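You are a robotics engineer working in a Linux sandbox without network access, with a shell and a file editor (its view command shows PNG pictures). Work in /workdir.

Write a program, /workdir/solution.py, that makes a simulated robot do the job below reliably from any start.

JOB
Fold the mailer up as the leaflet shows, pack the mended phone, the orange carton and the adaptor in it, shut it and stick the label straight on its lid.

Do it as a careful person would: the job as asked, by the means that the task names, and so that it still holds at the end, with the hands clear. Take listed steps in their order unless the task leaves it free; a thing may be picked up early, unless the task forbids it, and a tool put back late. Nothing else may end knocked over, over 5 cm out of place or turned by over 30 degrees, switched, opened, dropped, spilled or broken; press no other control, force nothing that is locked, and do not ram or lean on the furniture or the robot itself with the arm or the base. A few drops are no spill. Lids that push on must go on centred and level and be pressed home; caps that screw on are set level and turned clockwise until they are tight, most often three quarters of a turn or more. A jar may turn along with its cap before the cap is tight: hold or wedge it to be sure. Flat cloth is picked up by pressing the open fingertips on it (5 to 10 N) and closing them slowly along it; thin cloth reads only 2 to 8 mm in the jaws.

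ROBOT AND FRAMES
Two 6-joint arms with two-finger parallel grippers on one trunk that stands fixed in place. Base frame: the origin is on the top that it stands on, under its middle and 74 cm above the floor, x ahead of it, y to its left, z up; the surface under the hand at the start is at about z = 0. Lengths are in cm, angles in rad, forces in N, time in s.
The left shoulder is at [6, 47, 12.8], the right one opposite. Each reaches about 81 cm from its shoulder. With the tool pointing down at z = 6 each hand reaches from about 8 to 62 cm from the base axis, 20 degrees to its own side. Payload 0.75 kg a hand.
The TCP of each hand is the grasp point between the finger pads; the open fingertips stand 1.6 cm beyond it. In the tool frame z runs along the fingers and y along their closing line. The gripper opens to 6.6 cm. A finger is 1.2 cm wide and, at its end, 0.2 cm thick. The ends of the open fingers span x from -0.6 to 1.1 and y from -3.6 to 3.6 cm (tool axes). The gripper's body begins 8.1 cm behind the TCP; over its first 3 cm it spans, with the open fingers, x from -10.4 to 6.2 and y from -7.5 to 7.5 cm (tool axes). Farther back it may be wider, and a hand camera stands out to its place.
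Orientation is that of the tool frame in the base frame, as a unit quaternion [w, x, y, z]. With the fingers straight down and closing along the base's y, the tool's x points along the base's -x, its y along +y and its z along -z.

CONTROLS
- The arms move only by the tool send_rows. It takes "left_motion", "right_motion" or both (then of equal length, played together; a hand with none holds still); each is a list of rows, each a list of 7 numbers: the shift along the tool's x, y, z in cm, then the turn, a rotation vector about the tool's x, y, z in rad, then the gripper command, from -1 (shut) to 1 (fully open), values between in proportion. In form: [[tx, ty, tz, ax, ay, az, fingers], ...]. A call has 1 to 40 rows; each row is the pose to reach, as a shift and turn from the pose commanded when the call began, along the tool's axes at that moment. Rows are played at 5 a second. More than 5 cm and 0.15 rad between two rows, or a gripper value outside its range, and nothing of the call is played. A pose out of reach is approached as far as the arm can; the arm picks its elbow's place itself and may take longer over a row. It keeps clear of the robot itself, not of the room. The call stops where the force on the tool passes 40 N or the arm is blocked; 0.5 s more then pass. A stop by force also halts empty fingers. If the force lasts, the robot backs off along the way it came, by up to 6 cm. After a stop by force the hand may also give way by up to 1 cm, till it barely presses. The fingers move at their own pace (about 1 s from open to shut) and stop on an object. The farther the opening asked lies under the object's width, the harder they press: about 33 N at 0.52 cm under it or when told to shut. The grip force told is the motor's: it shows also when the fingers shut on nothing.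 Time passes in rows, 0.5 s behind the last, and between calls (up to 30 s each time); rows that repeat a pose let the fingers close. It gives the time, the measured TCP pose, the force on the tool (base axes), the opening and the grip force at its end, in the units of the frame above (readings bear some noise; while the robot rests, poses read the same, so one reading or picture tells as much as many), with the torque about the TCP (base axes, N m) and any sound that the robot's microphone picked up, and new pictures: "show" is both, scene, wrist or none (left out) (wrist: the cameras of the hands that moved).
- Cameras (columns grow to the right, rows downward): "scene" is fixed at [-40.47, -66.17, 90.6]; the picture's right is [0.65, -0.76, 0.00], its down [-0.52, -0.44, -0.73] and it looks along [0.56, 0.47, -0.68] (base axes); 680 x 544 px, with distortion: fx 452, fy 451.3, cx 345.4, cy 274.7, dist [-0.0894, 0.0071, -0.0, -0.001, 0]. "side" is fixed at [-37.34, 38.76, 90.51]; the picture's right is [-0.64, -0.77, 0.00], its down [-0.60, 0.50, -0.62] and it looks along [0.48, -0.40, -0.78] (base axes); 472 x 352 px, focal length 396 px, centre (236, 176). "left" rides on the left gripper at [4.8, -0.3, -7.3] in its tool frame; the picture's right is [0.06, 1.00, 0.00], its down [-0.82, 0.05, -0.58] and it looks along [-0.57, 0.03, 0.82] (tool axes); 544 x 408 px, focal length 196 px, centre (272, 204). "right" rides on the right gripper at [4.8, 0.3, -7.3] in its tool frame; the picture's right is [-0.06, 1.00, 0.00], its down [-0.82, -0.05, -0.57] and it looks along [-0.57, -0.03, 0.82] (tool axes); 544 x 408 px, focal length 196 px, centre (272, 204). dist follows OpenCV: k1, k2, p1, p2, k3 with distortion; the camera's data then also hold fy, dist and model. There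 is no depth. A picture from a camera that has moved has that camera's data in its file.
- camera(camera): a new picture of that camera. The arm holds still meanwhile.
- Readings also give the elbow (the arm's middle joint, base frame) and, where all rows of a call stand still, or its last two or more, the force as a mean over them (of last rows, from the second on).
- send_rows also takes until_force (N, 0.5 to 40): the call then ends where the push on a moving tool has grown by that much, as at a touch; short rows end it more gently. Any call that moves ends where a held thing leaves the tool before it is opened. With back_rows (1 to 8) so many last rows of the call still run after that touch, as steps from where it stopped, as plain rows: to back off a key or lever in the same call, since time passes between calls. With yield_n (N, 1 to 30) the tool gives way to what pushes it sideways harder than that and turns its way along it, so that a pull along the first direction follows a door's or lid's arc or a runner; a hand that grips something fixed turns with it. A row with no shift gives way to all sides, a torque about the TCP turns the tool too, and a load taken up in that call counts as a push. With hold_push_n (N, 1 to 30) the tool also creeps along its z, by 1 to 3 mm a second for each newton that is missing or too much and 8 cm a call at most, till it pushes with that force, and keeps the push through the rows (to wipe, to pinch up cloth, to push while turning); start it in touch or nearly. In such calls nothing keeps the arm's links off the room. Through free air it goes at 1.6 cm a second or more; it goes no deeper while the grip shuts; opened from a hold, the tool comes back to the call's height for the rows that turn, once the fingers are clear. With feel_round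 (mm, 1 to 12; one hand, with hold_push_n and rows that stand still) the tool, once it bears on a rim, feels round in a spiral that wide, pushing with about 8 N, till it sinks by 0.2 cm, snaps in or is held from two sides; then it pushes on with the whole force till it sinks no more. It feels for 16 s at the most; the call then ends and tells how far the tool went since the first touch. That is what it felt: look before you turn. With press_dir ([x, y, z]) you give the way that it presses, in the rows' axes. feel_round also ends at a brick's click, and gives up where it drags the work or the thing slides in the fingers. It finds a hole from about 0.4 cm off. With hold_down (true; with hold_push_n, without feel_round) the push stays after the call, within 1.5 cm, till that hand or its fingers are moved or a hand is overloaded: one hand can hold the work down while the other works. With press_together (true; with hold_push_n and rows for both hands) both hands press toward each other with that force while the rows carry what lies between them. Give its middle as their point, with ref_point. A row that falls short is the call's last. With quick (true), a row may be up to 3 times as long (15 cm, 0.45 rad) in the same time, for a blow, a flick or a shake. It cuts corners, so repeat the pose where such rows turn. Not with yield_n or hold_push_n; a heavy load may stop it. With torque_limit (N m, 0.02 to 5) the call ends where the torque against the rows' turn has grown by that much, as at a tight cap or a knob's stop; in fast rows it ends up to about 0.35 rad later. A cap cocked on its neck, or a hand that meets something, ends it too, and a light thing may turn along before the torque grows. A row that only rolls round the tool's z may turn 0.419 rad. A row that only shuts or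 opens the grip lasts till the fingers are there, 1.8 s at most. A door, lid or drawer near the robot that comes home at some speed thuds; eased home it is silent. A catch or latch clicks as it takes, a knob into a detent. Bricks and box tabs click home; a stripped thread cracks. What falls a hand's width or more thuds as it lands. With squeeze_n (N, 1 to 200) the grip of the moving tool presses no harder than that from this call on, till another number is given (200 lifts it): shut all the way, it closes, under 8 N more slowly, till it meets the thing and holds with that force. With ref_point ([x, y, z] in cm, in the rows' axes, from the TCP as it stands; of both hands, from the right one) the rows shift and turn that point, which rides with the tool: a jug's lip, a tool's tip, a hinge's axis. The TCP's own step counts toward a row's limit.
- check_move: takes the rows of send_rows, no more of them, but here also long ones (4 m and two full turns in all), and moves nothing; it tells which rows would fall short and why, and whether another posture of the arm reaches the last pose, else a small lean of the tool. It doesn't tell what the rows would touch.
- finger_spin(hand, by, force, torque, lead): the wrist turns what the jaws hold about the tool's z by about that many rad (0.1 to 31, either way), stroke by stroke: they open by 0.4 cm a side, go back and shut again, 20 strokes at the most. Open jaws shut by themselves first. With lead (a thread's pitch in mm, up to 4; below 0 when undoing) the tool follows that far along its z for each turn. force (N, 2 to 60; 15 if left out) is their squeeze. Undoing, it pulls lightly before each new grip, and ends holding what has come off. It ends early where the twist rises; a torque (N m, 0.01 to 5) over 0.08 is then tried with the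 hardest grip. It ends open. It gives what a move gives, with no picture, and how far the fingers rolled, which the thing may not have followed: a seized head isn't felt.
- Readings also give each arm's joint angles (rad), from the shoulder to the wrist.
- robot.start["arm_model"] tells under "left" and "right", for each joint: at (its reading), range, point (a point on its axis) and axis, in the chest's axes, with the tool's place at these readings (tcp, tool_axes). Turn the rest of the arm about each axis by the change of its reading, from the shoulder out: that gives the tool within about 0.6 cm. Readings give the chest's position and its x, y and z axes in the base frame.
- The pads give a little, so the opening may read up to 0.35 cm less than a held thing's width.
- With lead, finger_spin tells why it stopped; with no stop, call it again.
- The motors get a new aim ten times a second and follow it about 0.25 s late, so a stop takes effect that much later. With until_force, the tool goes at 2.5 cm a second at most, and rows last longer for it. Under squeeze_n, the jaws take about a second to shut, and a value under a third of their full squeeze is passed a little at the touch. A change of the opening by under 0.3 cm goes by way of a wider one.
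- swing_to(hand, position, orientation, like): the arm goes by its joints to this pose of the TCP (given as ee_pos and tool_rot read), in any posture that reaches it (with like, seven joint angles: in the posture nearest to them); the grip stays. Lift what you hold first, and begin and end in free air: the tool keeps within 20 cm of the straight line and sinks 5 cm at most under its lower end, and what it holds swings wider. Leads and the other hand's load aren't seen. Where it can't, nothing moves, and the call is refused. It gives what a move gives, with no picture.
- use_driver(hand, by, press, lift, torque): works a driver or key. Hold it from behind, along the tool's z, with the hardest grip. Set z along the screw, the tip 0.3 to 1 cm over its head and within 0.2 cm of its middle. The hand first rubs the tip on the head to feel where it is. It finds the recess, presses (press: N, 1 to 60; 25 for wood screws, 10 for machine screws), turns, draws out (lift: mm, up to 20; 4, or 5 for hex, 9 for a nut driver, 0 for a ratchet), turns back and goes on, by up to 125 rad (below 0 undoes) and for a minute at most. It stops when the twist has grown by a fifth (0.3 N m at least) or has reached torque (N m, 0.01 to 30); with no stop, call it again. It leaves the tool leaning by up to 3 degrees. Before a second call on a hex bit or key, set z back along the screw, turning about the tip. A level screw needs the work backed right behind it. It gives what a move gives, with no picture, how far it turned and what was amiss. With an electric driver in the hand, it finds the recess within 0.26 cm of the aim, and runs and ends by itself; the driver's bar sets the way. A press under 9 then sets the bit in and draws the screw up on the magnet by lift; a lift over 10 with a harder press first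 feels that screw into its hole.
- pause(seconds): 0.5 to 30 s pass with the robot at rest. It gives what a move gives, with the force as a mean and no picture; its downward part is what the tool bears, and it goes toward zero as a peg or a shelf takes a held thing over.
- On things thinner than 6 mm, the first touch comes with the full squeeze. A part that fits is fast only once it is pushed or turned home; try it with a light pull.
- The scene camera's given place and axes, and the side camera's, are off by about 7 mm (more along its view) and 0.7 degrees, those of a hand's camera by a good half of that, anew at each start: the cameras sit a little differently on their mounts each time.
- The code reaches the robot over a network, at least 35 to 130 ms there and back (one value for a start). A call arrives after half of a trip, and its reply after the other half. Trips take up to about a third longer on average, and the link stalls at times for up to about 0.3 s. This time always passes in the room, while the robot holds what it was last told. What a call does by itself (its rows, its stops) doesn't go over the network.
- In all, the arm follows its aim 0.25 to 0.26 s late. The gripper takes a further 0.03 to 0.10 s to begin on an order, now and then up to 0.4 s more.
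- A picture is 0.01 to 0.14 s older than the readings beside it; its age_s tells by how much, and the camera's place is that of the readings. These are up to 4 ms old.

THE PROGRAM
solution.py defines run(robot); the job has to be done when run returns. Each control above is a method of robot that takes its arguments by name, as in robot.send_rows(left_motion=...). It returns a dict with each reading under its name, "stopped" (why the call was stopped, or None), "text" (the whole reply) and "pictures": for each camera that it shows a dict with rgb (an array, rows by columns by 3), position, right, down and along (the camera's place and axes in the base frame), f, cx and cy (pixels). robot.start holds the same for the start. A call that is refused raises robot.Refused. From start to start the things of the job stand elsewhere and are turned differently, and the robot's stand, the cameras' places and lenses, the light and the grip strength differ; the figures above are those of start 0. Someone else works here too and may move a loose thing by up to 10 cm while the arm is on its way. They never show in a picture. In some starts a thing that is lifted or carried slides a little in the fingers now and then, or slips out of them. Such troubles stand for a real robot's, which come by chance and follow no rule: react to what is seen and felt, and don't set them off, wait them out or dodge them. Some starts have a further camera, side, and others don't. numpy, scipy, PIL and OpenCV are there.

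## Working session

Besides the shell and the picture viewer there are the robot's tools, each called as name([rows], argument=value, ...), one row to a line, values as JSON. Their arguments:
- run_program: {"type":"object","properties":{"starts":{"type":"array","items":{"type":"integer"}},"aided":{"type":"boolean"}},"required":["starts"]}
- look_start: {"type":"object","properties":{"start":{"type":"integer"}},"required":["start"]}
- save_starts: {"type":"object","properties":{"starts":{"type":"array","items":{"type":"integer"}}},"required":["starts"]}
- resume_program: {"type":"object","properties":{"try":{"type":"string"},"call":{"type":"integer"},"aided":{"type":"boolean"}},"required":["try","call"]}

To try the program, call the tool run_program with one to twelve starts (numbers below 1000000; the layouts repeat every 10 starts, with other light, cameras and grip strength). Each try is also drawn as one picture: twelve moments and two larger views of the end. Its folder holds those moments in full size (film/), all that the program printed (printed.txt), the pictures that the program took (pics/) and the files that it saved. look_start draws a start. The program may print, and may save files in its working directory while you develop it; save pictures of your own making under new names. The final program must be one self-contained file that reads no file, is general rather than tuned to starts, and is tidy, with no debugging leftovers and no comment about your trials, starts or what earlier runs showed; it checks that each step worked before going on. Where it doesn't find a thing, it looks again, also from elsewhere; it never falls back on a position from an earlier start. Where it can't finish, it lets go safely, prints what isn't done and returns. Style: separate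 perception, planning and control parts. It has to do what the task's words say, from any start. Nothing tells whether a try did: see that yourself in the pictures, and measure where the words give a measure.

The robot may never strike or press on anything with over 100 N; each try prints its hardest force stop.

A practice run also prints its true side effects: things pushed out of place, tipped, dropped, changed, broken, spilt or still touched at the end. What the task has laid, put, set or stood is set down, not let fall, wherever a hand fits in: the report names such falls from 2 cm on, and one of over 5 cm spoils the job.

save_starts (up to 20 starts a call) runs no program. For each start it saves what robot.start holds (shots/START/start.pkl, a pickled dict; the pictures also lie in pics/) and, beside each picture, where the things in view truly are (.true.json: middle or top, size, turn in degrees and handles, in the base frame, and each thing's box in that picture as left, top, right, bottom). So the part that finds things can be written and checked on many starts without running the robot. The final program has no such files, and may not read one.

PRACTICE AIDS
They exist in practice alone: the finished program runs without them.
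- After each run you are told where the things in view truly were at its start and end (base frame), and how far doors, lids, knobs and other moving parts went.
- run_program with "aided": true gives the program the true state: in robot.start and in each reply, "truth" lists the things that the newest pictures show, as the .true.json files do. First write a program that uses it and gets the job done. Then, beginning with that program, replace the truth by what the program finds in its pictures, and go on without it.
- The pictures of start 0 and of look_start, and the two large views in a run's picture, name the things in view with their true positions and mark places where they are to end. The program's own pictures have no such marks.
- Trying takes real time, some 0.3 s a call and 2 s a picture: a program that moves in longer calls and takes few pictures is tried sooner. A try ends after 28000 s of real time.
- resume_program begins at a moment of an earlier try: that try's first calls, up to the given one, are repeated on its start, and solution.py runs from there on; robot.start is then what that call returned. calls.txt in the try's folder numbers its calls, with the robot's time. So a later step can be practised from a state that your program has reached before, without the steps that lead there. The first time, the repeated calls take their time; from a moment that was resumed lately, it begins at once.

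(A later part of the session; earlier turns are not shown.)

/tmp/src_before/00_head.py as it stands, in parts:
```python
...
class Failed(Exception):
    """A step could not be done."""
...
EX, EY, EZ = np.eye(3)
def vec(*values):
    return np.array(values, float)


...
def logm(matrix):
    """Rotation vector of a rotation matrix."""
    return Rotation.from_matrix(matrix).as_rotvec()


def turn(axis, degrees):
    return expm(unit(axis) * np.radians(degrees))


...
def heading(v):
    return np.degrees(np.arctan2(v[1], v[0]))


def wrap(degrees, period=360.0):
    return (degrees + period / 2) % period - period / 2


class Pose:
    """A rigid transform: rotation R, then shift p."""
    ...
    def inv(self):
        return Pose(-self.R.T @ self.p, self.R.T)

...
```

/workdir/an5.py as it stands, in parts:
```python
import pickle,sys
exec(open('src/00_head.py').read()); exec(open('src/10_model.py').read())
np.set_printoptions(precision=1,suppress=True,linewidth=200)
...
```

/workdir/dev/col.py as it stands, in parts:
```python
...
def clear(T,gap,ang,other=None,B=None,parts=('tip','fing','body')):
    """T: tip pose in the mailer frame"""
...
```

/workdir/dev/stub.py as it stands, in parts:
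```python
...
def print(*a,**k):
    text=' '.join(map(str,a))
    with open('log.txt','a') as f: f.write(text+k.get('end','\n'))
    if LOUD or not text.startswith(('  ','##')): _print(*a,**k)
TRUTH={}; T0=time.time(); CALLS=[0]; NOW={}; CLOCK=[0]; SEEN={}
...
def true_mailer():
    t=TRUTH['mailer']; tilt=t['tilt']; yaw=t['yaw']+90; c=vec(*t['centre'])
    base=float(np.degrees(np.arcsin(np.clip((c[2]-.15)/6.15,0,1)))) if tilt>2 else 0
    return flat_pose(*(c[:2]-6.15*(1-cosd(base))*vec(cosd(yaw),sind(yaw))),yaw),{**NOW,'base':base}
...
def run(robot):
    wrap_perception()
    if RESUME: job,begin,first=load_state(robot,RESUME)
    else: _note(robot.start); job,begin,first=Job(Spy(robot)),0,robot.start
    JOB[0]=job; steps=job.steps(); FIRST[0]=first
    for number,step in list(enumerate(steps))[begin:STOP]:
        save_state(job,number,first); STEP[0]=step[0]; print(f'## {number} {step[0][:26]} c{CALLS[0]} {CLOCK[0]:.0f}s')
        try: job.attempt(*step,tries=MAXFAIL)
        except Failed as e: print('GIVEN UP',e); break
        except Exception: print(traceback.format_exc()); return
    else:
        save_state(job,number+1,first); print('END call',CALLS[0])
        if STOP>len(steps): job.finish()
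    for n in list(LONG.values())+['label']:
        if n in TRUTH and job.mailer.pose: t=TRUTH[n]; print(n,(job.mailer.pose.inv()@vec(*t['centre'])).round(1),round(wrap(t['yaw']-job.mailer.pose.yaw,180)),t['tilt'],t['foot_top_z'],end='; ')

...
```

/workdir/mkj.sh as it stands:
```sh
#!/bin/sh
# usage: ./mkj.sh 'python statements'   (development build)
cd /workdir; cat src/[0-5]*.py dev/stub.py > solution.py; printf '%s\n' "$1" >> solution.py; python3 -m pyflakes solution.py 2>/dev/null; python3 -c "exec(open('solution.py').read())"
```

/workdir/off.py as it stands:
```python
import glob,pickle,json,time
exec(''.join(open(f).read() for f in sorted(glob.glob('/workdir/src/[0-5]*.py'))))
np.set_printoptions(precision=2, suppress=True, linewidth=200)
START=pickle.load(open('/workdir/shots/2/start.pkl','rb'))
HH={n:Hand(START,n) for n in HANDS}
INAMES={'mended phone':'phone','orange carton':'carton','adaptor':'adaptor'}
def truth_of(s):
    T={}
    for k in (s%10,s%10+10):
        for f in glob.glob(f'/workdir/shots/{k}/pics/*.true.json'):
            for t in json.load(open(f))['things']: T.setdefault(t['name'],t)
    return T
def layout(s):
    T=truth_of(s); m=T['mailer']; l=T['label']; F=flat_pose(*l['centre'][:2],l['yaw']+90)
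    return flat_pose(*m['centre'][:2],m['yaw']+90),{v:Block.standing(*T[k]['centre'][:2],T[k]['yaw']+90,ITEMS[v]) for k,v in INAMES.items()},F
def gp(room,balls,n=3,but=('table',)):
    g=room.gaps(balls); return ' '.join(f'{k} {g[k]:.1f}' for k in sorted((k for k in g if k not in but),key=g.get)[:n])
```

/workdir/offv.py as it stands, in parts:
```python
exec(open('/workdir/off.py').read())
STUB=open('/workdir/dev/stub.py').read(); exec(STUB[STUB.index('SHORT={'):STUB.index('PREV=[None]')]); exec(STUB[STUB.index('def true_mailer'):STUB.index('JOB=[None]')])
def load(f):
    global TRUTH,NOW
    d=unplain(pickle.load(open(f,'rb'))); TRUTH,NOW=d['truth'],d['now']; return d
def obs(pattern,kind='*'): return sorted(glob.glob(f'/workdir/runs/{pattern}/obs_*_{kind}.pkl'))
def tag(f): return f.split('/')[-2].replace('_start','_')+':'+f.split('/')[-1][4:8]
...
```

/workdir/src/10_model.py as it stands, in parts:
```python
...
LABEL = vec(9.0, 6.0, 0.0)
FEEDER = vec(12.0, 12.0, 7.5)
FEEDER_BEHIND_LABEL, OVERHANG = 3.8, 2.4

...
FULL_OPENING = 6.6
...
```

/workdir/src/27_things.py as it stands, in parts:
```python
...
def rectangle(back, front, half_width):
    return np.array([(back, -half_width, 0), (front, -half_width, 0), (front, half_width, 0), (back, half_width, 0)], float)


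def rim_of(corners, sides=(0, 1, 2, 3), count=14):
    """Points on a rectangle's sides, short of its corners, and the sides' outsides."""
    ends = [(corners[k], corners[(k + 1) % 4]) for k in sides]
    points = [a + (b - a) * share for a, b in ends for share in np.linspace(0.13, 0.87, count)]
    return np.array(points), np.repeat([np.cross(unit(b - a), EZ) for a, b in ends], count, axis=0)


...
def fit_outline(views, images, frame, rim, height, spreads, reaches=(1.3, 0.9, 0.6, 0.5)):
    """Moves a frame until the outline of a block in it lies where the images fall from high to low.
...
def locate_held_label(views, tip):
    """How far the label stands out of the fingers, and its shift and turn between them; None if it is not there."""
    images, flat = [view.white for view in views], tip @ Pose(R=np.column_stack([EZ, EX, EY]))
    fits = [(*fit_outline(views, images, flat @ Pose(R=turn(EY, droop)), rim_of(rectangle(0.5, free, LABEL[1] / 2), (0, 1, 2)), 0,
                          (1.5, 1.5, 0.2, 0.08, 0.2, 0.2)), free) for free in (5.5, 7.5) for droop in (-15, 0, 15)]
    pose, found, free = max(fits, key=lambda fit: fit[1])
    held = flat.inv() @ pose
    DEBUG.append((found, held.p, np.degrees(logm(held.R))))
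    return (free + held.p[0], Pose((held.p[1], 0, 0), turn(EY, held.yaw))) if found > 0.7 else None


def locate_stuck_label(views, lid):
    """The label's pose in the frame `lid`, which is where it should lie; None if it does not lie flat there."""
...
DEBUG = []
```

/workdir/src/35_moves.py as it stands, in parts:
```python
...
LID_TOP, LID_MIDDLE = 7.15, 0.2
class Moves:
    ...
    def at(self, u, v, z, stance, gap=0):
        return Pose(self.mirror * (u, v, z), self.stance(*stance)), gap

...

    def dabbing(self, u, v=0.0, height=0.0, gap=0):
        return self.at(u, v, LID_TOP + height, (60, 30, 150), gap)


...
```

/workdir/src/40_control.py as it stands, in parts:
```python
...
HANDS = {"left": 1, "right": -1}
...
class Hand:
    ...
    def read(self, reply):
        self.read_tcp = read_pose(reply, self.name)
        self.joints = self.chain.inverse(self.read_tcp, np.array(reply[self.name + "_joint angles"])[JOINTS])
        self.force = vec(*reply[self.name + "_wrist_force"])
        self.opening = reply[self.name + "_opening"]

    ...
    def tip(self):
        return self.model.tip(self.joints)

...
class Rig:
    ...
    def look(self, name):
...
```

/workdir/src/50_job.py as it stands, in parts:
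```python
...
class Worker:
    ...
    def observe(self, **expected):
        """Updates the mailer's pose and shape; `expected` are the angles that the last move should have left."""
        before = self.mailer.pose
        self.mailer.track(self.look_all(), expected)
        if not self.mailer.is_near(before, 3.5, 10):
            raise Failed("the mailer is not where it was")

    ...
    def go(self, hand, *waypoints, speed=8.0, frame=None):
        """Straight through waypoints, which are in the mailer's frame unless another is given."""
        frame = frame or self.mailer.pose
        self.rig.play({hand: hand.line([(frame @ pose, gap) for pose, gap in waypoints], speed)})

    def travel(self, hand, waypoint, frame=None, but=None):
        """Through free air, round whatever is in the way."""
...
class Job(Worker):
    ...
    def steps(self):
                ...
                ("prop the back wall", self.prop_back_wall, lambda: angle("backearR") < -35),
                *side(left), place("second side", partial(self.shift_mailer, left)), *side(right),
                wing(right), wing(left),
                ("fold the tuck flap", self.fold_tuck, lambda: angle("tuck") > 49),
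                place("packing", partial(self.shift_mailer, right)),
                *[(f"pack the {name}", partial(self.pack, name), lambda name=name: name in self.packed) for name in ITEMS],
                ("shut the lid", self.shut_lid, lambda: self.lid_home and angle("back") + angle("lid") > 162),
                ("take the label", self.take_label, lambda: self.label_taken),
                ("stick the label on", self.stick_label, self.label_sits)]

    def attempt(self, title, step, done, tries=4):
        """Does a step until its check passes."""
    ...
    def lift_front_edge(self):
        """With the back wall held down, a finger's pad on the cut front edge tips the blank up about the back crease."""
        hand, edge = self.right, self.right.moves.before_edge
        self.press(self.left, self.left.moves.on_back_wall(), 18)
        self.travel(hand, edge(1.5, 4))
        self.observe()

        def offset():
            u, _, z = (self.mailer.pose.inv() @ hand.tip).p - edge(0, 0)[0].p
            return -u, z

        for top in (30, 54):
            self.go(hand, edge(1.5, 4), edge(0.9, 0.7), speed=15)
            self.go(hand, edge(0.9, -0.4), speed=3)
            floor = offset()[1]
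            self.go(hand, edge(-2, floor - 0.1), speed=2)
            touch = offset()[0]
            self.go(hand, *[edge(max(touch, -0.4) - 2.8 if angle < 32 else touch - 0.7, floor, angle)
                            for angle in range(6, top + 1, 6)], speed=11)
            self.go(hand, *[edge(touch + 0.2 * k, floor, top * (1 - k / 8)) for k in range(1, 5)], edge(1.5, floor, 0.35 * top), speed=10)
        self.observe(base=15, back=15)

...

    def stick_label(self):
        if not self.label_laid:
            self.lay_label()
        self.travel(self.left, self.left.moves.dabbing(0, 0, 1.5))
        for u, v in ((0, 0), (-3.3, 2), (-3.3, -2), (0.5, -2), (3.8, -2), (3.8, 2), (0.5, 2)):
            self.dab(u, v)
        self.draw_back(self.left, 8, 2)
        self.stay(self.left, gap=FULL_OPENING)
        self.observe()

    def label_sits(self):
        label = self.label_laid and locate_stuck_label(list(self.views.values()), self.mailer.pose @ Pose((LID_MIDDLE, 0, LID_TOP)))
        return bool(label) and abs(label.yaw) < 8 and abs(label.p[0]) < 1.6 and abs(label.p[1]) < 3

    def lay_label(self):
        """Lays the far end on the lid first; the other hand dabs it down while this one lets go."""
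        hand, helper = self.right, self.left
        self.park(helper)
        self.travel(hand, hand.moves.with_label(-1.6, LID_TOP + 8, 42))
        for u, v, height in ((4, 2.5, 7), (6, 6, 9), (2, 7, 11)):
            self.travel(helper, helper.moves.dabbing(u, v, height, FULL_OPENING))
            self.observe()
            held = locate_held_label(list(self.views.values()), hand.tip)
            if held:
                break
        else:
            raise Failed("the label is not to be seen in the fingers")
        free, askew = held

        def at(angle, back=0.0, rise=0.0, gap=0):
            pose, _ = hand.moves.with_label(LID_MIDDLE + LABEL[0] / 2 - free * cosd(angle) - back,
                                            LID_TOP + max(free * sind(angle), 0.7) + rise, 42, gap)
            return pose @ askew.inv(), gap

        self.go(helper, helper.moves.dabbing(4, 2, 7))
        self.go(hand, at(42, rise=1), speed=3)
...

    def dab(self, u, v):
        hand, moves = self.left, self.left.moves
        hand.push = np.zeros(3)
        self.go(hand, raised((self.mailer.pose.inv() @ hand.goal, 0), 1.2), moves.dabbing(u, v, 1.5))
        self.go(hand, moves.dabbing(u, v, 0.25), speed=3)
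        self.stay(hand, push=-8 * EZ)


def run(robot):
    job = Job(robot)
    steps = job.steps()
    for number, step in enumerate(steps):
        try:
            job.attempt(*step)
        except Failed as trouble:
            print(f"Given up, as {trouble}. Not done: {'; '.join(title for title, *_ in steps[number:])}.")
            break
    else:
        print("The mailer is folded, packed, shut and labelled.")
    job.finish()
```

```bash
cd /workdir && cat > /tmp/h1.py <<'EOF'
exec(open('/workdir/offv.py').read())
ims=[]
for f in obs('105*','held'):
    d=load(f); tip=d['args'][0]; c=tip.inv()@vec(*TRUTH['label']['centre']); V=d['views']; DEBUG.clear()
    R=locate_held_label(V,tip); print(tag(f),c,R and (round(R[0],1),R[1].p[0].round(2),np.degrees(logm(R[1].R))[1].round(1)),DEBUG[0],[v.name for v in V])
    row=[]
    for v in V:
        if v.name in HANDS: row.append(v.rgb[...,::-1])
    ims.append(np.hstack(row))
cv2.imwrite('/workdir/pics/a.png',cv2.resize(np.vstack(ims),None,fx=.8,fy=.8,interpolation=cv2.INTER_AREA))
EOF
python3 /tmp/h1.py; grep -A14 "## 22" runs/105_start118/log.txt | cut -c1-200
```

```text
105_110:0528 [-0.03  0.06  1.92] (np.float64(6.5), np.float64(0.06), np.float64(0.3)) (1.0, array([0.98, 0.06, 0.1 ]), array([-0.35, -7.06,  0.3 ])) ['scene', 'side', 'left', 'right']
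105_111:0554 [0.12 0.34 1.94] (np.float64(6.4), np.float64(0.15), np.float64(-3.2)) (1.0, array([0.93, 0.15, 0.3 ]), array([-0.55, -5.74, -3.26])) ['scene', 'side', 'left', 'right']
105_115:0488 [0.61 0.06 2.35] (np.float64(7.1), np.float64(0.6), np.float64(1.0)) (1.0, array([1.57, 0.6 , 0.19]), array([-0.14, -5.11,  1.  ])) ['scene', 'side', 'left', 'right']
105_118:0533 [0.3  0.12 3.64] (np.float64(5.7), np.float64(0.19), np.float64(-5.7)) (1.0, array([0.2 , 0.19, 0.02]), array([-0.1 ,  1.16, -5.68])) ['scene', 'side', 'left', 'right']
## 22 take the label c514 711s
   label (array([ 24.1, -50.1,   7.5]), 13) ERR [0.31 0.29] 0 [1.32 1.  ]
   label None  [0.29 0.36]
## 23 stick the label on c526 736s
  c533 [27.9  2. ] 0 t0   [t4] ERR [-0.27  0.22] -0.1 
   held (np.float64(5.7), array([0.2, 0. , 0. ]), array([ 0., -6.,  0.])) TRUE (np.float64(8.1), array([0.3, 0. , 0. ])) 1.0
  c571 [27.8  2.2] -1 t0   [t5] ERR [-0.17  0.26] 0.8 
   locate_stuck_label (array([ 2.15, -0.24,  0.1 ]), np.float64(-4.1)) [1.]
stick the label on: not yet as it should be.
  c581 [27.8  2.2] -1 t0   [s5] ERR [-0.13  0.21] 0.8 
   locate_stuck_label (array([ 2.23, -0.29, -0.09]), np.float64(-3.3)) [1.]
  c609 [27.8  2.4] 0 t0   [t5] ERR [-0.2   0.19] -0.2 
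   locate_stuck_label (array([ 2.18, -0.22,  0.08]), np.float64(-3.6)) [1.]
stick the label on: not yet as it should be.
  c619 [27.8  2.4] 0 t0   [s5] ERR [-0.17  0.15] 0.0 
```

View /workdir/pics/a.png

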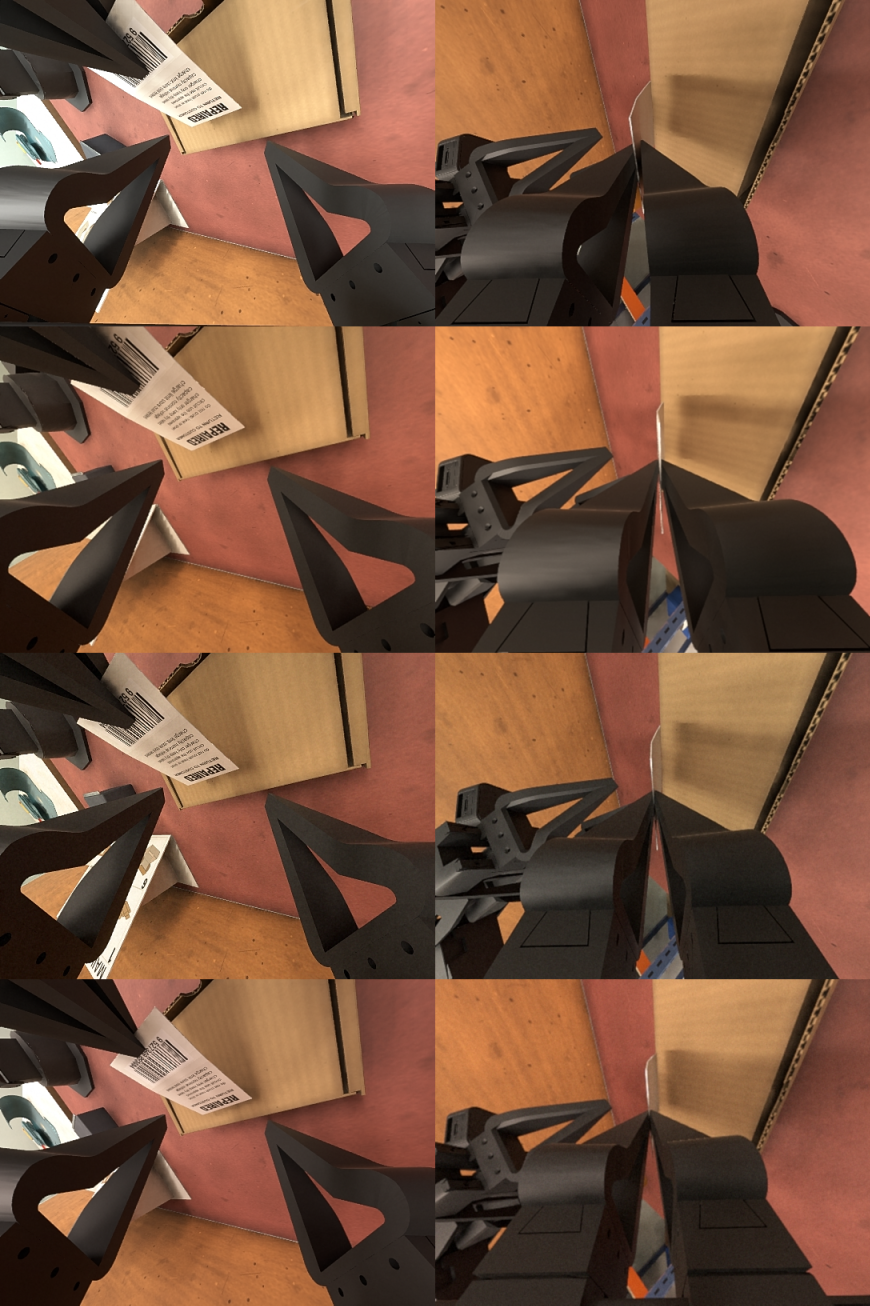

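```bash
cd /workdir && sed -n 1,125p src/20_vision.py; cat > /tmp/h2.py <<'EOF'
exec(open('/workdir/offv.py').read())
cases=[]
for f in obs('*','held'):
    d=load(f); tip=d['args'][0]; c=tip.inv()@vec(*TRUTH['label']['centre']); V=d['views']; yaw=TRUTH['label']['yaw']
    if not isinstance(V,list): V=load([g for g in obs(f.split('/')[-2],'track') if g<f][-1])['views']
    cases.append((tag(f),tip,c,V,yaw))
for t,tip,c,V,yaw in cases:
    images, flat = [view.white for view in V], tip @ Pose(R=np.column_stack([EZ, EX, EY]))
    print(t,'true',c,round(c[2]+4.5,1),'yaw err',round(wrap(yaw-90-heading(tip.R[:,2]),180),1))
    for free in (5.5,7,8.5):
        msg=''
        for droop in (-12,0,12):
            pose,found=fit_outline(V, images, flat @ Pose(R=turn(EY, droop)), rim_of(rectangle(0.5, free, LABEL[1] / 2), (0, 1, 2)), 0,(1.5, 1.5, 0.2, 0.08, 0.2, 0.2),(1.2,.7,.4,.25))
            h=flat.inv()@pose; msg+=f' | {found:.2f} len {free+h.p[0]:.1f} y {h.p[1]:.1f} '+str(np.degrees(logm(h.R)).round(0))
        print('  ',free,msg)
EOF
python3 /tmp/h2.py
```

```text
# =============================================================================
# Perception
# =============================================================================

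CARD_OVER_TABLE = 0.36  # in log(green / red)


def ramp(values, zero, one):
    return np.clip((values - zero) / (one - zero), 0, 1)


class View:
    """A picture with its lens, its camera's pose and a few colour measures."""

    def __init__(self, picture, name):
        self.name, self.rgb = name, picture["rgb"]
        self.joints = self.opening = None
        axes = np.array([picture["right"], picture["down"], picture["along"]], float).T
        self.pose = Pose(picture["position"], Rotation.from_matrix(axes).as_matrix())
        self.focal = vec(picture["f"], picture.get("fy", picture["f"]))
        self.centre = vec(picture["cx"], picture["cy"]) - 0.5
        self.dist = None if picture.get("dist") is None else np.array(picture["dist"], float)
        smooth = cv2.GaussianBlur(self.rgb.astype(np.float32), (0, 0), 0.7) + 4
        self.red = smooth[..., 0]
        self.green = np.log(smooth[..., 1] / self.red)
        self.blue = np.log(smooth[..., 2] / self.red)

    @cached_property
    def not_red(self):
        """Near 0 on the red table and near 1 on all else, be it card, robot or thing."""
        return ramp(2 * self.green - self.blue, -0.32, 0.02)

    @cached_property
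    def table(self):
        return (self.not_red < 0.45) & (self.red > 50)

    def over_table(self, measure, usual):
        return measure - (np.median(measure[self.table]) if self.table.sum() > 2000 else usual)

    @cached_property
    def yellow(self):
        """log(green / blue), more than the table's."""
        return self.over_table(self.green - self.blue, 0.18)

    @cached_property
    def white(self):
        """Near 1 on what is bright and has no colour, and on the print on it."""
        bright = self.over_table(self.blue + np.log(self.red), 4.5)
        white = ramp(bright, 0.15, 0.5) * ramp(self.yellow, 0.1, -0.04) * ramp(self.yellow, -0.45, -0.3) * self.not_red
        return cv2.morphologyEx(np.float32(white), cv2.MORPH_CLOSE, np.ones((9, 9) if self.name in HANDS else (3, 3)))

    @cached_property
    def card(self):
        return (self.not_red > 0.6) & (self.yellow > 0.08) & (self.red > 55)

    def project(self, points, pose=None):
        pose = pose or self.pose
        local = (np.asarray(points, float) - pose.p) @ pose.R
        x = local[..., :2] / np.maximum(local[..., 2:], 0.3)
        if self.dist is not None:
            k1, k2, p1, p2, k3 = self.dist
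            r2 = np.minimum((x * x).sum(-1, keepdims=True), 2.0)
            x = (x * (1 + k1 * r2 + k2 * r2 ** 2 + k3 * r2 ** 3)
                 + 2 * x[..., :1] * x[..., 1:] * [p1, p2] + (r2 + 2 * x * x) * [p2, p1])
        return x * self.focal + self.centre

    def depth(self, points, pose=None):
        pose = pose or self.pose
        return (np.asarray(points, float) - pose.p) @ pose.R[:, 2]

    def normals(self, points, along, outward, pose=None):
        """Pixels of edge points, and the edges' outward normals in the picture."""
        pixels = self.project(points, pose)
        tangent = self.project(points + 0.05 * along, pose) - pixels
        tangent /= np.linalg.norm(tangent, axis=1, keepdims=True) + 1e-9
        normal = np.c_[tangent[:, 1], -tangent[:, 0]]
        side = ((self.project(points + 0.05 * outward, pose) - pixels) * normal).sum(1)
        return pixels, normal * np.sign(side)[:, None]


def sample(image, pixels, outside=np.nan):
    return map_coordinates(image, [pixels[..., 1], pixels[..., 0]], order=1, cval=outside)


def best_step(response, offsets):
    """For each row of edge responses: the strongest one's offset, and its strength."""
    rows = np.arange(len(response))
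    liking = np.exp(-0.5 * (offsets / offsets[-1]) ** 2)
    k = np.clip((response * liking).argmax(1), 1, len(offsets) - 2)
    a, b, c = response[rows, k - 1], response[rows, k], response[rows, k + 1]
    fraction = np.clip(0.5 * (a - c) / np.minimum(a - 2 * b + c, -1e-6), -1, 1)
    return offsets[k] + fraction * (offsets[1] - offsets[0]), b


def robust_fit(residuals, x, noise, prior_information, rounds=4):
    """Gauss-Newton with outliers played down and a zero-mean prior on x."""
    for _ in range(rounds):
        r, jac = jacobian(residuals, x)
        weight = 0.25 / noise ** 2 / (1 + (r / (2 * noise)) ** 2) ** 2
        information = jac.T @ (jac * weight[:, None])
        x = x - np.linalg.solve(information + prior_information, jac.T @ (weight * r) + prior_information @ x)
    return x, information, residuals(x)


# ---- the hand camera's mount, from the fingers that it sees ----

def finger_edges(opening):
    """Points on the fingers' outlines in the TCP frame, with the edges' directions and outsides."""
    rows = []
    for s in (1, -1):
        inner, outer = opening / 2 + 0.05, opening / 2 + FINGER_END
        rows += [((x, s * inner, 0), (1, 0, 0), (0, -s, 1)) for x in np.linspace(-0.25, 0.25, 5)]
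        for start, along, outward, length in (((-0.5, s * inner, 0), (-0.306, s * 0.073, -1), (-1, -s, 0), 3.5),
                                              ((0.5, s * outer, 0), (0.233, s * 0.343, -1), (1, s * 0.3, 0.5), 2.5)):
            rows += [(start + t * vec(*along), along, outward) for t in np.linspace(0.4, length, 10)]
    points, along, outward = (np.array(column, float) for column in zip(*rows))
    return TIP @ points, along, outward


def fit_mount(views, mount):
    """The mount's error, from pictures taken with the fingers open."""
    view = views[0]
    red = np.max([v.red for v in views], axis=0)
    points, along, outward = finger_edges(view.opening)
098_103:0480 true [48.15  5.75  4.6 ] 9.1 yaw err 17.4
   5.5  | 0.00 len 5.5 y 0.0 [  0. -12.   0.] | 0.00 len 5.5 y 0.0 [0. 0. 0.] | 0.00 len 5.5 y 0.0 [-0. 12.  0.]
   7  | 0.00 len 7.0 y 0.0 [  0. -12.   0.] | 0.00 len 7.0 y 0.0 [0. 0. 0.] | 0.00 len 7.0 y 0.0 [-0. 12.  0.]
   8.5  | 0.00 len 8.5 y 0.0 [  0. -12.   0.] | 0.00 len 8.5 y 0.0 [0. 0. 0.] | 0.00 len 8.5 y 0.0 [-0. 12.  0.]
098_103:0504 true [0.32 0.27 2.5 ] 7.0 yaw err 0.1
   5.5  | 0.86 len 7.3 y 0.6 [-1. -4. -2.] | 0.90 len 7.1 y 0.3 [ 0. -6. -1.] | 0.90 len 6.7 y 0.2 [ 1. -5. -1.]
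   7  | 0.88 len 7.6 y 0.5 [-1. -6. -0.] | 0.88 len 7.6 y 0.5 [-1. -7. -0.] | 0.90 len 7.4 y 0.4 [-1. -7.  0.]
   8.5  | 0.88 len 7.9 y 0.5 [-2. -8.  1.] | 0.88 len 8.0 y 0.6 [-3. -7.  1.] | 0.62 len 8.9 y 0.5 [-1. -6. -1.]
098_106:0490 true [51.62  3.53  7.17] 11.7 yaw err -32.9
   5.5  | 0.00 len 5.5 y 0.0 [  0. -12.  -0.] | 0.00 len 5.5 y 0.0 [0. 0. 0.] | 0.00 len 5.5 y 0.0 [-0. 12.  0.]
   7  | 0.00 len 7.0 y 0.0 [  0. -12.  -0.] | 0.00 len 7.0 y 0.0 [0. 0. 0.] | 0.00 len 7.0 y 0.0 [-0. 12.  0.]
   8.5  | 0.00 len 8.5 y 0.0 [  0. -12.  -0.] | 0.00 len 8.5 y 0.0 [0. 0. 0.] | 0.00 len 8.5 y 0.0 [-0. 12.  0.]
098_106:0513 true [-0.02  0.41  1.46] 6.0 yaw err -0.2
   5.5  | 0.86 len 6.6 y -0.0 [-1. -6. -1.] | 0.86 len 6.4 y -0.2 [-0. -7. -0.] | 0.86 len 6.2 y -0.3 [ 0. -6. -1.]
   7  | 0.86 len 6.7 y -0.1 [-1. -7.  0.] | 0.86 len 6.7 y -0.0 [-2. -6. -0.] | 0.86 len 6.7 y 0.1 [-2. -6. -1.]
   8.5  | 0.86 len 6.9 y -0.2 [-2. -8.  2.] | 0.50 len 8.6 y -0.0 [-1. -6. -1.] | 0.50 len 8.5 y -0.0 [-1. -5. -2.]
098_107:0523 true [0.08 0.14 2.81] 7.3 yaw err 0.4
   5.5  | 0.81 len 6.5 y 0.3 [-2. -6. -0.] | 0.86 len 7.0 y 0.0 [ 0. -5. -2.] | 0.86 len 6.6 y -0.2 [ 1. -5. -2.]
   7  | 0.88 len 7.5 y 0.2 [-2. -7. -0.] | 0.88 len 7.4 y 0.1 [-1. -6. -0.] | 0.88 len 7.2 y 0.1 [-1. -6. -1.]
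   8.5  | 0.88 len 7.7 y 0.1 [-2. -8.  1.] | 0.88 len 7.7 y 0.3 [-3. -7.  0.] | 0.55 len 8.7 y 0.2 [-1. -5. -2.]
101_103:0480 true [47.28  4.92  5.92] 10.4 yaw err 18.6
   5.5  | 0.00 len 5.5 y 0.0 [  0. -12.  -0.] | 0.00 len 5.5 y 0.0 [0. 0. 0.] | 0.00 len 5.5 y 0.0 [-0. 12.  0.]
   7  | 0.00 len 7.0 y 0.0 [  0. -12.  -0.] | 0.00 len 7.0 y 0.0 [0. 0. 0.] | 0.00 len 7.0 y 0.0 [-0. 12.  0.]
   8.5  | 0.00 len 8.5 y 0.0 [  0. -12.  -0.] | 0.00 len 8.5 y 0.0 [0. 0. 0.] | 0.00 len 8.5 y 0.0 [-0. 12.  0.]
101_103:0503 true [47.59  4.61  5.53] 10.0 yaw err 18.5
   5.5  | 0.00 len 5.5 y 0.0 [  0. -12.   0.] | 0.00 len 5.5 y 0.0 [0. 0. 0.] | 0.00 len 5.5 y 0.0 [-0. 12. -0.]
   7  | 0.00 len 7.0 y 0.0 [  0. -12.   0.] | 0.00 len 7.0 y 0.0 [0. 0. 0.] | 0.00 len 7.0 y 0.0 [-0. 12. -0.]
   8.5  | 0.00 len 8.5 y 0.0 [  0. -12.   0.] | 0.00 len 8.5 y 0.0 [0. 0. 0.] | 0.00 len 8.5 y 0.0 [-0. 12. -0.]
105_110:0528 true [-0.03  0.06  1.92] 6.4 yaw err -0.1
   5.5  | 1.00 len 6.5 y 0.0 [-1. -8.  1.] | 1.00 len 6.5 y -0.0 [-1. -8.  1.] | 0.55 len 4.6 y -0.6 [ 3. 16. -3.]
   7  | 1.00 len 6.5 y -0.1 [-1. -8.  1.] | 1.00 len 6.5 y -0.0 [-1. -8.  1.] | 0.64 len 7.3 y -0.1 [  4.  14. -17.]
   8.5  | 1.00 len 6.6 y -0.2 [-0. -8.  2.] | 1.00 len 6.5 y -0.0 [-1. -7.  1.] | 0.60 len 8.6 y -0.1 [  4.  13. -15.]
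105_111:0554 true [0.12 0.34 1.94] 6.4 yaw err 1.0
   5.5  | 1.00 len 6.6 y 0.1 [-1. -7. -2.] | 1.00 len 6.6 y 0.1 [-1. -8. -2.] | 1.00 len 6.5 y 0.0 [-1. -8. -2.]
   7  | 1.00 len 6.7 y 0.1 [-1. -9. -1.] | 1.00 len 6.6 y 0.1 [-1. -8. -2.] | 1.00 len 6.6 y 0.2 [-2. -7. -2.]
   8.5  | 1.00 len 6.7 y 0.0 [-1. -8. -0.] | 1.00 len 6.5 y 0.2 [-1. -7. -2.] | 1.00 len 6.6 y 0.3 [-2. -6. -3.]
105_115:0488 true [0.61 0.06 2.35] 6.9 yaw err -2.1
   5.5  | 1.00 len 7.2 y 0.6 [-0. -6.  2.] | 1.00 len 7.0 y 0.5 [-1. -6.  2.] | 1.00 len 6.3 y 0.3 [ 3.  0. -3.]
   7  | 1.00 len 7.3 y 0.4 [-0. -7.  2.] | 1.00 len 6.3 y 0.3 [ 2.  0. -3.] | 0.93 len 6.1 y 0.5 [ 2.  3. -5.]
   8.5  | 1.00 len 7.3 y 0.3 [ 0. -8.  3.] | 1.00 len 6.3 y 0.4 [ 2. -0. -2.] | 0.83 len 8.6 y 0.5 [ 2.  3. -6.]
105_118:0533 true [0.3  0.12 3.64] 8.1 yaw err -0.5
   5.5  | 1.00 len 5.8 y 0.2 [-0.  2. -6.] | 1.00 len 6.9 y -0.1 [ 1.  0. -4.] | 1.00 len 6.9 y -0.3 [ 1. -1. -3.]
   7  | 1.00 len 7.0 y 0.0 [ 1.  0. -5.] | 1.00 len 7.0 y 0.0 [ 1.  1. -5.] | 1.00 len 6.8 y 0.1 [ 3.  3. -6.]
   8.5  | 1.00 len 8.6 y 0.2 [-2. -8.  1.] | 1.00 len 7.0 y 0.1 [ 1.  1. -4.] | 0.71 len 8.2 y 0.3 [ 2.  4. -8.]
```

```bash
cd /workdir && sed -n 146,163p runs/105_start111/calls.txt | tr '\n' ';'; echo; grep -l "passed its limit" runs/09*/log.txt runs/10*/log.txt; grep -h -B2 "passed its limit" runs/09*/log.txt runs/10[0-4]*/log.txt | cut -c1-240 | head -30; grep "^## [45]" runs/105*/log.txt; ls runs/105_start111/film
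```

```text
146 210.9 s camera;147 211.0 s camera;148 215.1 s send_rows;149 216.4 s send_rows;150 217.4 s send_rows;151 218.5 s send_rows;152 218.6 s camera;153 218.8 s camera;154 218.9 s camera;155 219.1 s camera;156 221.2 s send_rows;157 227.5 s send_rows;158 230.2 s pause;159 231.3 s send_rows;160 232.4 s send_rows;161 233.8 s send_rows;162 238.3 s send_rows;163 239.2 s swing_to;
runs/105_start111/log.txt
runs/105_start110/log.txt:## 4 fold the back wall c121 161s
runs/105_start110/log.txt:## 5 fold the front wall c144 189s
runs/105_start111/log.txt:## 4 fold the back wall c141 205s
runs/105_start111/log.txt:## 5 fold the front wall c171 248s
runs/105_start114/log.txt:## 4 fold the back wall c118 174s
runs/105_start115/log.txt:## 4 fold the back wall c100 139s
runs/105_start115/log.txt:## 5 fold the front wall c123 168s
runs/105_start118/log.txt:## 4 fold the back wall c98 140s
runs/105_start118/log.txt:## 5 fold the front wall c121 169s
00_0s.png
01_88s.png
02_157s.png
03_291s.png
04_388s.png
05_469s.png
06_541s.png
07_628s.png
08_681s.png
09_744s.png
10_773s.png
11_874s.png
```

```bash
cd /workdir && python3 - <<'EOF'
def sub(f,a,b,n=1):
    s=open(f).read(); assert s.count(a)>=1,(f,a); open(f,'w').write(s.replace(a,b) if n==0 else s.replace(a,b,n))
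sub('src/35_moves.py','''    def dabbing(''','''    def over_held_label(self):
        return [self.at(10, 2, LID_TOP + 7, (0, 0, 15), FULL_OPENING)] + [
            self.dabbing(u, v, height, FULL_OPENING) for u, v, height in ((4, 2.5, 7), (6, 6, 9), (2, 7, 11))]

    def dabbing(''')
sub('src/50_job.py','''        for u, v, height in ((4, 2.5, 7), (6, 6, 9), (2, 7, 11)):
            self.travel(helper, helper.moves.dabbing(u, v, height, FULL_OPENING))
            self.observe()
            held = locate_held_label(list(self.views.values()), hand.tip)
            if held:
                break
        else:
            raise Failed("the label is not to be seen in the fingers")
''','''        views = []
        for waypoint in helper.moves.over_held_label():
            self.travel(helper, waypoint)
            views.append(self.rig.look(helper.name))
            held = len(views) > 1 and locate_held_label(views, hand.tip)
            if held:
                break
        else:
            raise Failed("the label is not to be seen in the fingers")
        self.observe()
''')
sub('src/27_things.py','''    images, flat = [view.white for view in views], tip @ Pose(R=np.column_stack([EZ, EX, EY]))
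    fits = [(*fit_outline(views, images, flat @ Pose(R=turn(EY, droop)), rim_of(rectangle(0.5, free, LABEL[1] / 2), (0, 1, 2)), 0,
                          (1.5, 1.5, 0.2, 0.08, 0.2, 0.2)), free) for free in (5.5, 7.5) for droop in (-15, 0, 15)]
    pose, found, free = max(fits, key=lambda fit: fit[1])
''','''    images, flat = [view.white for view in views], tip @ Pose(R=np.column_stack([EZ, EX, EY]))
    fits = [(*fit_outline(views, images, flat @ Pose(R=turn(EY, -LABEL_DROOP)), rim_of(rectangle(0.5, free, LABEL[1] / 2), (0, 1, 2)),
                          0, (1.5, 1.5, 0.2, 0.06, 0.1, 0.2), (1.2, 0.7, 0.4, 0.25)), free) for free in (5.5, 7, 8.5)]
    pose, found, free = max(fits, key=lambda fit: fit[1] + 0.02 * fit[2])
''')
sub('src/10_model.py','FEEDER_BEHIND_LABEL, OVERHANG = 3.8, 2.4','FEEDER_BEHIND_LABEL, OVERHANG, LABEL_DROOP = 3.8, 2.4, 7')
EOF
./mkj.sh "
RESUME='105_start111/state_04.pkl'; LOUD=True
def EXP(job):
    self=job; hand, moves = self.left, self.left.moves
    self.draw_back(hand, 6, 2)
    self.travel(hand, moves.under_wing(3, 6))
    self.observe(base=self.angle('back'))
    self.press(self.right, self.right.moves.on_base_from_front())
    self.observe(base=0)
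    self.go(hand, moves.under_wing(3), moves.under_wing())
    self.go(hand, *[moves.behind_back_wall(*row) for row in BACK_WALL_UP])
    self.rig.wait(2)
    def show(t):
        print(t,self.left.force,self.right.force,'gap',(cdist(self.left.balls()[:,:3],self.right.balls()[:,:3])-self.left.balls()[:,3:]-self.right.balls()[:,3]).min().round(1),(self.mailer.pose.inv()@self.right.tip).p,(self.mailer.pose.inv()@self.left.tip).p); snap(('right','left')); print(NOW['back'],NOW['lid'])
    show(170)
    for a in (165,160,155,150,140,130):
        self.go(hand, moves.behind_back_wall(a,*look_up(sorted([BACK_WALL_UP[-1]]+BACK_WALL_RELEASE),a))); show(a)
"
```

```text
(no output)
```

resume_program(try="105_start111", call=141, aided=true)

```text
start 111: the program ran to its end; ended at 237 s after 37 calls; force stops 0; side effects: send box is still touched; send box back is still touched; picture: runs/109_start111/film.png
truly, at the start (base frame, cm): mailer middle [22.3, -12.7, 0.2], turned -68.0 degrees; mended phone middle [5.1, 24.5, 0.8], turned -90.0 degrees; mailer inside top [22.7, -12.5, 0.3], turned -68.0 degrees; orange carton middle [21.1, 25.7, 0.8], turned -109.0 degrees; adaptor middle [26.9, 18.1, 1.1], turned -100.0 degrees; label middle [26.1, -48.7, 7.5], turned -98.0 degrees; mailer left lid wing middle [35.7, 5.6, 0.2], turned to 0.0 degrees (shut 90.0, open 0.0); mailer back wall middle [31.3, -9.0, 0.2], turned to -0.0 degrees (shut 90.0, open 0.0); mailer right back ear middle [35.9, -20.9, 0.2], turned to 0.0 degrees (shut 90.0, open 0.0); mailer left back ear middle [26.4, 2.8, 0.2], turned to 0.0 degrees (shut 90.0, open 0.0); mailer right outer wall middle [27.5, -25.5, 0.2], turned to 0.0 degrees (shut 90.0, open 0.0); mailer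 lid middle [40.1, -5.4, 0.2], turned to -0.0 degrees (shut 90.0, open 0.0); mailer right lid wing middle [44.6, -16.4, 0.2], turned to 0.0 degrees (shut 90.0, open 0.0); mailer right wall top middle [29.0, -29.1, 0.2], turned to 0.0 degrees (shut 90.0, open 0.0); mailer right inner wall middle [30.4, -32.7, 0.2], turned to 0.0 degrees (shut 90.0, open 0.0); mailer tuck flap middle [48.6, -2.0, 0.2], turned to -0.0 degrees (shut 90.0, open 0.0)
truly, at the end (base frame, cm): mailer middle [25.3, -3.4, 0.2], turned -91.0 degrees; mended phone middle [5.1, 24.5, 0.8], turned -90.0 degrees; mailer inside top [25.7, -3.4, 0.3], turned -91.0 degrees; orange carton middle [30.6, 34.0, 0.8], turned -119.0 degrees; adaptor middle [33.5, 41.8, 1.1], turned -102.0 degrees; label middle [26.1, -48.7, 7.5], turned -98.0 degrees; mailer back wall middle [29.5, -3.5, 3.1], turned to 123.1 degrees (shut 90.0, open 0.0); mailer front wall middle [16.0, -3.3, 1.7], turned to 26.6 degrees (shut 90.0, open 0.0); mailer lid middle [24.3, -3.4, 11.1], turned to 0.1 degrees (shut 90.0, open 0.0); mailer left back ear middle [29.8, 9.3, 3.1], turned to -1.4 degrees (shut 90.0, open 0.0); mailer left lid wing middle [24.1, 8.4, 10.9], turned to 8.0 degrees (shut 90.0, open 0.0); mailer right front ear middle [16.0, -16.1, 1.7], turned to -0.1 degrees (shut 90.0, open 0.0); mailer right outer wall middle [25.2, -17.3, 0.2], turned to 0.1 degrees (shut 90.0, open 0.0); mailer left outer wall middle [25.5, 10.5, 0.2], turned to 0.3 degrees (shut 90.0, open 0.0); mailer right lid wing middle [24.2, -15.3, 11.1], turned to 0.1 degrees (shut 90.0, open 0.0); mailer right back ear middle [29.5, -16.2, 3.1], turned to -1.4 degrees (shut 90.0, open 0.0)
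truly, parts that move: mailer left lid wing turns from 90 (shut) to 0 (open) degrees: 0 at the start, 0 to 8 on the way, 8 at the end; mailer back wall turns from 90 (shut) to 0 (open) degrees: -0 at the start, -0 to 138 on the way, 123.1 at the end; mailer right back ear turns from 90 (shut) to 0 (open) degrees: 0 at the start, -6.2 to 0.3 on the way, -1.4 at the end; mailer left back ear turns from 90 (shut) to 0 (open) degrees: 0 at the start, -6.2 to 0.1 on the way, -1.4 at the end; mailer right outer wall turns from 90 (shut) to 0 (open) degrees: 0 at the start, 0 to 4.3 on the way, 0.1 at the end; mailer lid turns from 90 (shut) to 0 (open) degrees: -0 at the start, -12.4 to 0.4 on the way, 0.1 at the end; mailer right lid wing turns from 90 (shut) to 0 (open) degrees: 0 at the start, 0 to 0.1 on the way, 0.1 at the end; mailer right wall top turns from 90 (shut) to 0 (open) degrees: 0 at the start, -0.1 to 0 on the way, -0.1 at the end
  c147 [25.3 -3.3] 0 t14 back=14 front=27 base=15  [t8] ERR [0.03 0.14] 0.5 
  c155 [25.3 -3.3] 0 t0   [t8] ERR [ 0.04 -0.04] 1.0 
170 [ 6.3  0.4 19. ] [ 5.5  4.3 24.5] gap 7.0 [-3.35 -3.92  1.01] [2.53 2.87 3.53]
138.0 -12.4
165 [ 14.4 -14.1   4. ] [ 4.9  5.  23.3] gap 7.1 [-3.36 -3.91  1.01] [2.58 2.97 3.66]
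137.0 -10.7
160 [ 13.3 -11.9   2.5] [ 5.7  4.2 24.4] gap 7.4 [-3.37 -3.91  1.01] [2.56 3.31 3.8 ]
136.1 -9.1
155 [ 13.6 -11.8  -0.3] [ 4.7  4.  24.6] gap 7.6 [-3.38 -3.91  1.01] [2.5  3.68 3.98]
135.2 -7.7
150 [ 11.8 -11.   -1.7] [ 4.5  4.5 24.1] gap 7.8 [-3.38 -3.91  1.01] [2.46 3.94 4.12]
134.5 -6.5
140 [ 1.4  0.9 -4.2] [ 5.1  5.1 23.7] gap 8.0 [-3.39 -3.91  1.01] [2.54 4.13 4.71]
129.2 -0.3
130 [-7.1  7.4  2.9] [ 5.1  4.3 24.6] gap 8.3 [-3.39 -3.91  1.02] [2.95 4.01 5.21]
123.1 0.1
```

```bash
cd /workdir && ./mkj.sh "
RESUME='105_start111/state_04.pkl'; LOUD=True
def EXP(job):
    self=job; hand, moves = self.left, self.left.moves
    self.draw_back(hand, 6, 2)
    self.travel(hand, moves.under_wing(3, 6))
    self.observe(base=self.angle('back'))
    self.press(self.right, self.right.moves.on_base_from_front())
    self.observe(base=0)
    self.go(hand, moves.under_wing(3), moves.under_wing())
    self.go(hand, *[moves.behind_back_wall(*row) for row in BACK_WALL_UP])
    self.rig.wait(2); snap(('right','left','scene','side'))
    try: self.go(hand, *[moves.behind_back_wall(*row) for row in BACK_WALL_RELEASE])
    except Failed as e: print(e)
    snap(('right','left','scene','side'))
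"
```

```text
(no output)
```

resume_program(try="105_start111", call=141, aided=true)

```text
start 111: the program ran to its end; ended at 234 s after 26 calls; force stops 0; side effects: send box is still touched; picture: runs/110_start111/film.png
truly, at the start (base frame, cm): mailer middle [22.3, -12.7, 0.2], turned -68.0 degrees; mended phone middle [5.1, 24.5, 0.8], turned -90.0 degrees; mailer inside top [22.7, -12.5, 0.3], turned -68.0 degrees; orange carton middle [21.1, 25.7, 0.8], turned -109.0 degrees; adaptor middle [26.9, 18.1, 1.1], turned -100.0 degrees; label middle [26.1, -48.7, 7.5], turned -98.0 degrees; mailer left lid wing middle [35.7, 5.6, 0.2], turned to 0.0 degrees (shut 90.0, open 0.0); mailer back wall middle [31.3, -9.0, 0.2], turned to -0.0 degrees (shut 90.0, open 0.0); mailer right back ear middle [35.9, -20.9, 0.2], turned to 0.0 degrees (shut 90.0, open 0.0); mailer left back ear middle [26.4, 2.8, 0.2], turned to 0.0 degrees (shut 90.0, open 0.0); mailer right outer wall middle [27.5, -25.5, 0.2], turned to 0.0 degrees (shut 90.0, open 0.0); mailer lid middle [40.1, -5.4, 0.2], turned to -0.0 degrees (shut 90.0, open 0.0); mailer right lid wing middle [44.6, -16.4, 0.2], turned to 0.0 degrees (shut 90.0, open 0.0); mailer right wall top middle [29.0, -29.1, 0.2], turned to 0.0 degrees (shut 90.0, open 0.0); mailer right inner wall middle [30.4, -32.7, 0.2], turned to 0.0 degrees (shut 90.0, open 0.0); mailer tuck flap middle [48.6, -2.0, 0.2], turned to -0.0 degrees (shut 90.0, open 0.0)
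truly, at the end (base frame, cm): mailer middle [25.3, -3.4, 0.2], turned -90.0 degrees; mended phone middle [5.1, 24.5, 0.8], turned -90.0 degrees; mailer inside top [25.7, -3.4, 0.3], turned -90.0 degrees; orange carton middle [30.6, 34.0, 0.8], turned -119.0 degrees; adaptor middle [33.5, 41.8, 1.1], turned -102.0 degrees; label middle [26.1, -48.7, 7.5], turned -98.0 degrees; mailer front wall middle [16.0, -3.3, 1.7], turned to 26.6 degrees (shut 90.0, open 0.0); mailer left back ear middle [32.6, 9.3, 3.4], turned to -1.2 degrees (shut 90.0, open 0.0); mailer left lid wing middle [34.9, 8.4, 12.8], turned to 7.8 degrees (shut 90.0, open 0.0); mailer back wall middle [32.5, -3.4, 3.6], turned to 73.1 degrees (shut 90.0, open 0.0); mailer right front ear middle [16.0, -16.1, 1.7], turned to -0.1 degrees (shut 90.0, open 0.0); mailer lid middle [35.2, -3.5, 12.7], turned to 0.3 degrees (shut 90.0, open 0.0); mailer right outer wall middle [25.2, -17.3, 0.2], turned to 0.1 degrees (shut 90.0, open 0.0); mailer right wall top middle [25.2, -21.2, 0.2], turned to -0.1 degrees (shut 90.0, open 0.0); mailer right back ear middle [32.4, -16.2, 3.4], turned to -1.2 degrees (shut 90.0, open 0.0); mailer left outer wall middle [25.4, 10.5, 0.2], turned to 0.5 degrees (shut 90.0, open 0.0)
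truly, parts that move: mailer left lid wing turns from 90 (shut) to 0 (open) degrees: 0 at the start, -0.5 to 7.8 on the way, 7.8 at the end; mailer back wall turns from 90 (shut) to 0 (open) degrees: -0 at the start, -0 to 137.8 on the way, 73.1 at the end; mailer right back ear turns from 90 (shut) to 0 (open) degrees: 0 at the start, -5.8 to 0.3 on the way, -1.2 at the end; mailer left back ear turns from 90 (shut) to 0 (open) degrees: 0 at the start, -5.8 to 0 on the way, -1.2 at the end; mailer right outer wall turns from 90 (shut) to 0 (open) degrees: 0 at the start, 0 to 0.5 on the way, 0.1 at the end; mailer lid turns from 90 (shut) to 0 (open) degrees: -0 at the start, -12.7 to 0.3 on the way, 0.3 at the end; mailer right lid wing turns from 90 (shut) to 0 (open) degrees: 0 at the start, 0 to 0.1 on the way, 0.1 at the end; mailer right wall top turns from 90 (shut) to 0 (open) degrees: 0 at the start, -0.1 to 0 on the way, -0.1 at the end
  c147 [25.3 -3.3] 0 t14 back=14 front=27 base=15  [t8] ERR [0.07 0.18] 0.5 
  c155 [25.3 -3.3] 0 t0   [t8] ERR [ 0.03 -0.  ] 0.8
```

```bash
cd /workdir && cat > edit.py <<'EOF'
def sub(f,a,b,n=1):
    import glob
    f=glob.glob('/workdir/src/'+f+'*')[0] if '/' not in f else f
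    s=open(f).read(); assert s.count(a)>=1,(f,a); open(f,'w').write(s.replace(a,b) if n==0 else s.replace(a,b,n))
EOF
python3 - <<'EOF'
exec(open('/workdir/edit.py').read())
sub('50','''                ("stick the label on", self.stick_label, self.label_sits)]''','''                ("lay the label on the lid", self.lay_label, lambda: self.label_laid),
                ("stick the label down, straight", self.press_label, self.label_sits, 2)]''')
sub('50','''    def stick_label(self):
        if not self.label_laid:
            self.lay_label()
        self.travel(''','''    def press_label(self):
        self.travel(''')
sub('50','''        label = self.label_laid and locate_stuck_label(''','''        label = locate_stuck_label(''')
sub('50','''            self.go(hand, *[edge(touch + 0.2 * k,''','''            self.rig.look("right"); print("   DEBUG lift", round(floor, 2), round(touch, 2), np.round(offset(), 2), hand.force, TRUTH.get("mailer", {}).get("tilt"), (true_mailer()[0].inv() @ self.mailer.pose).p if TRUTH else "")
            self.go(hand, *[edge(touch + 0.2 * k,''')
sub('/workdir/dev/stub.py','job.attempt(*step,tries=MAXFAIL)','job.attempt(*step)')
# order: press_label and label_sits after lay_label
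s=open('/workdir/src/50_job.py').read()
a=s.index('    def press_label'); b=s.index('    def lay_label'); c=s.index('    def dab(')
open('/workdir/src/50_job.py','w').write(s[:a]+s[b:c]+s[a:b]+s[c:])
EOF
./mkj.sh ""
```

```text
(no output)
```

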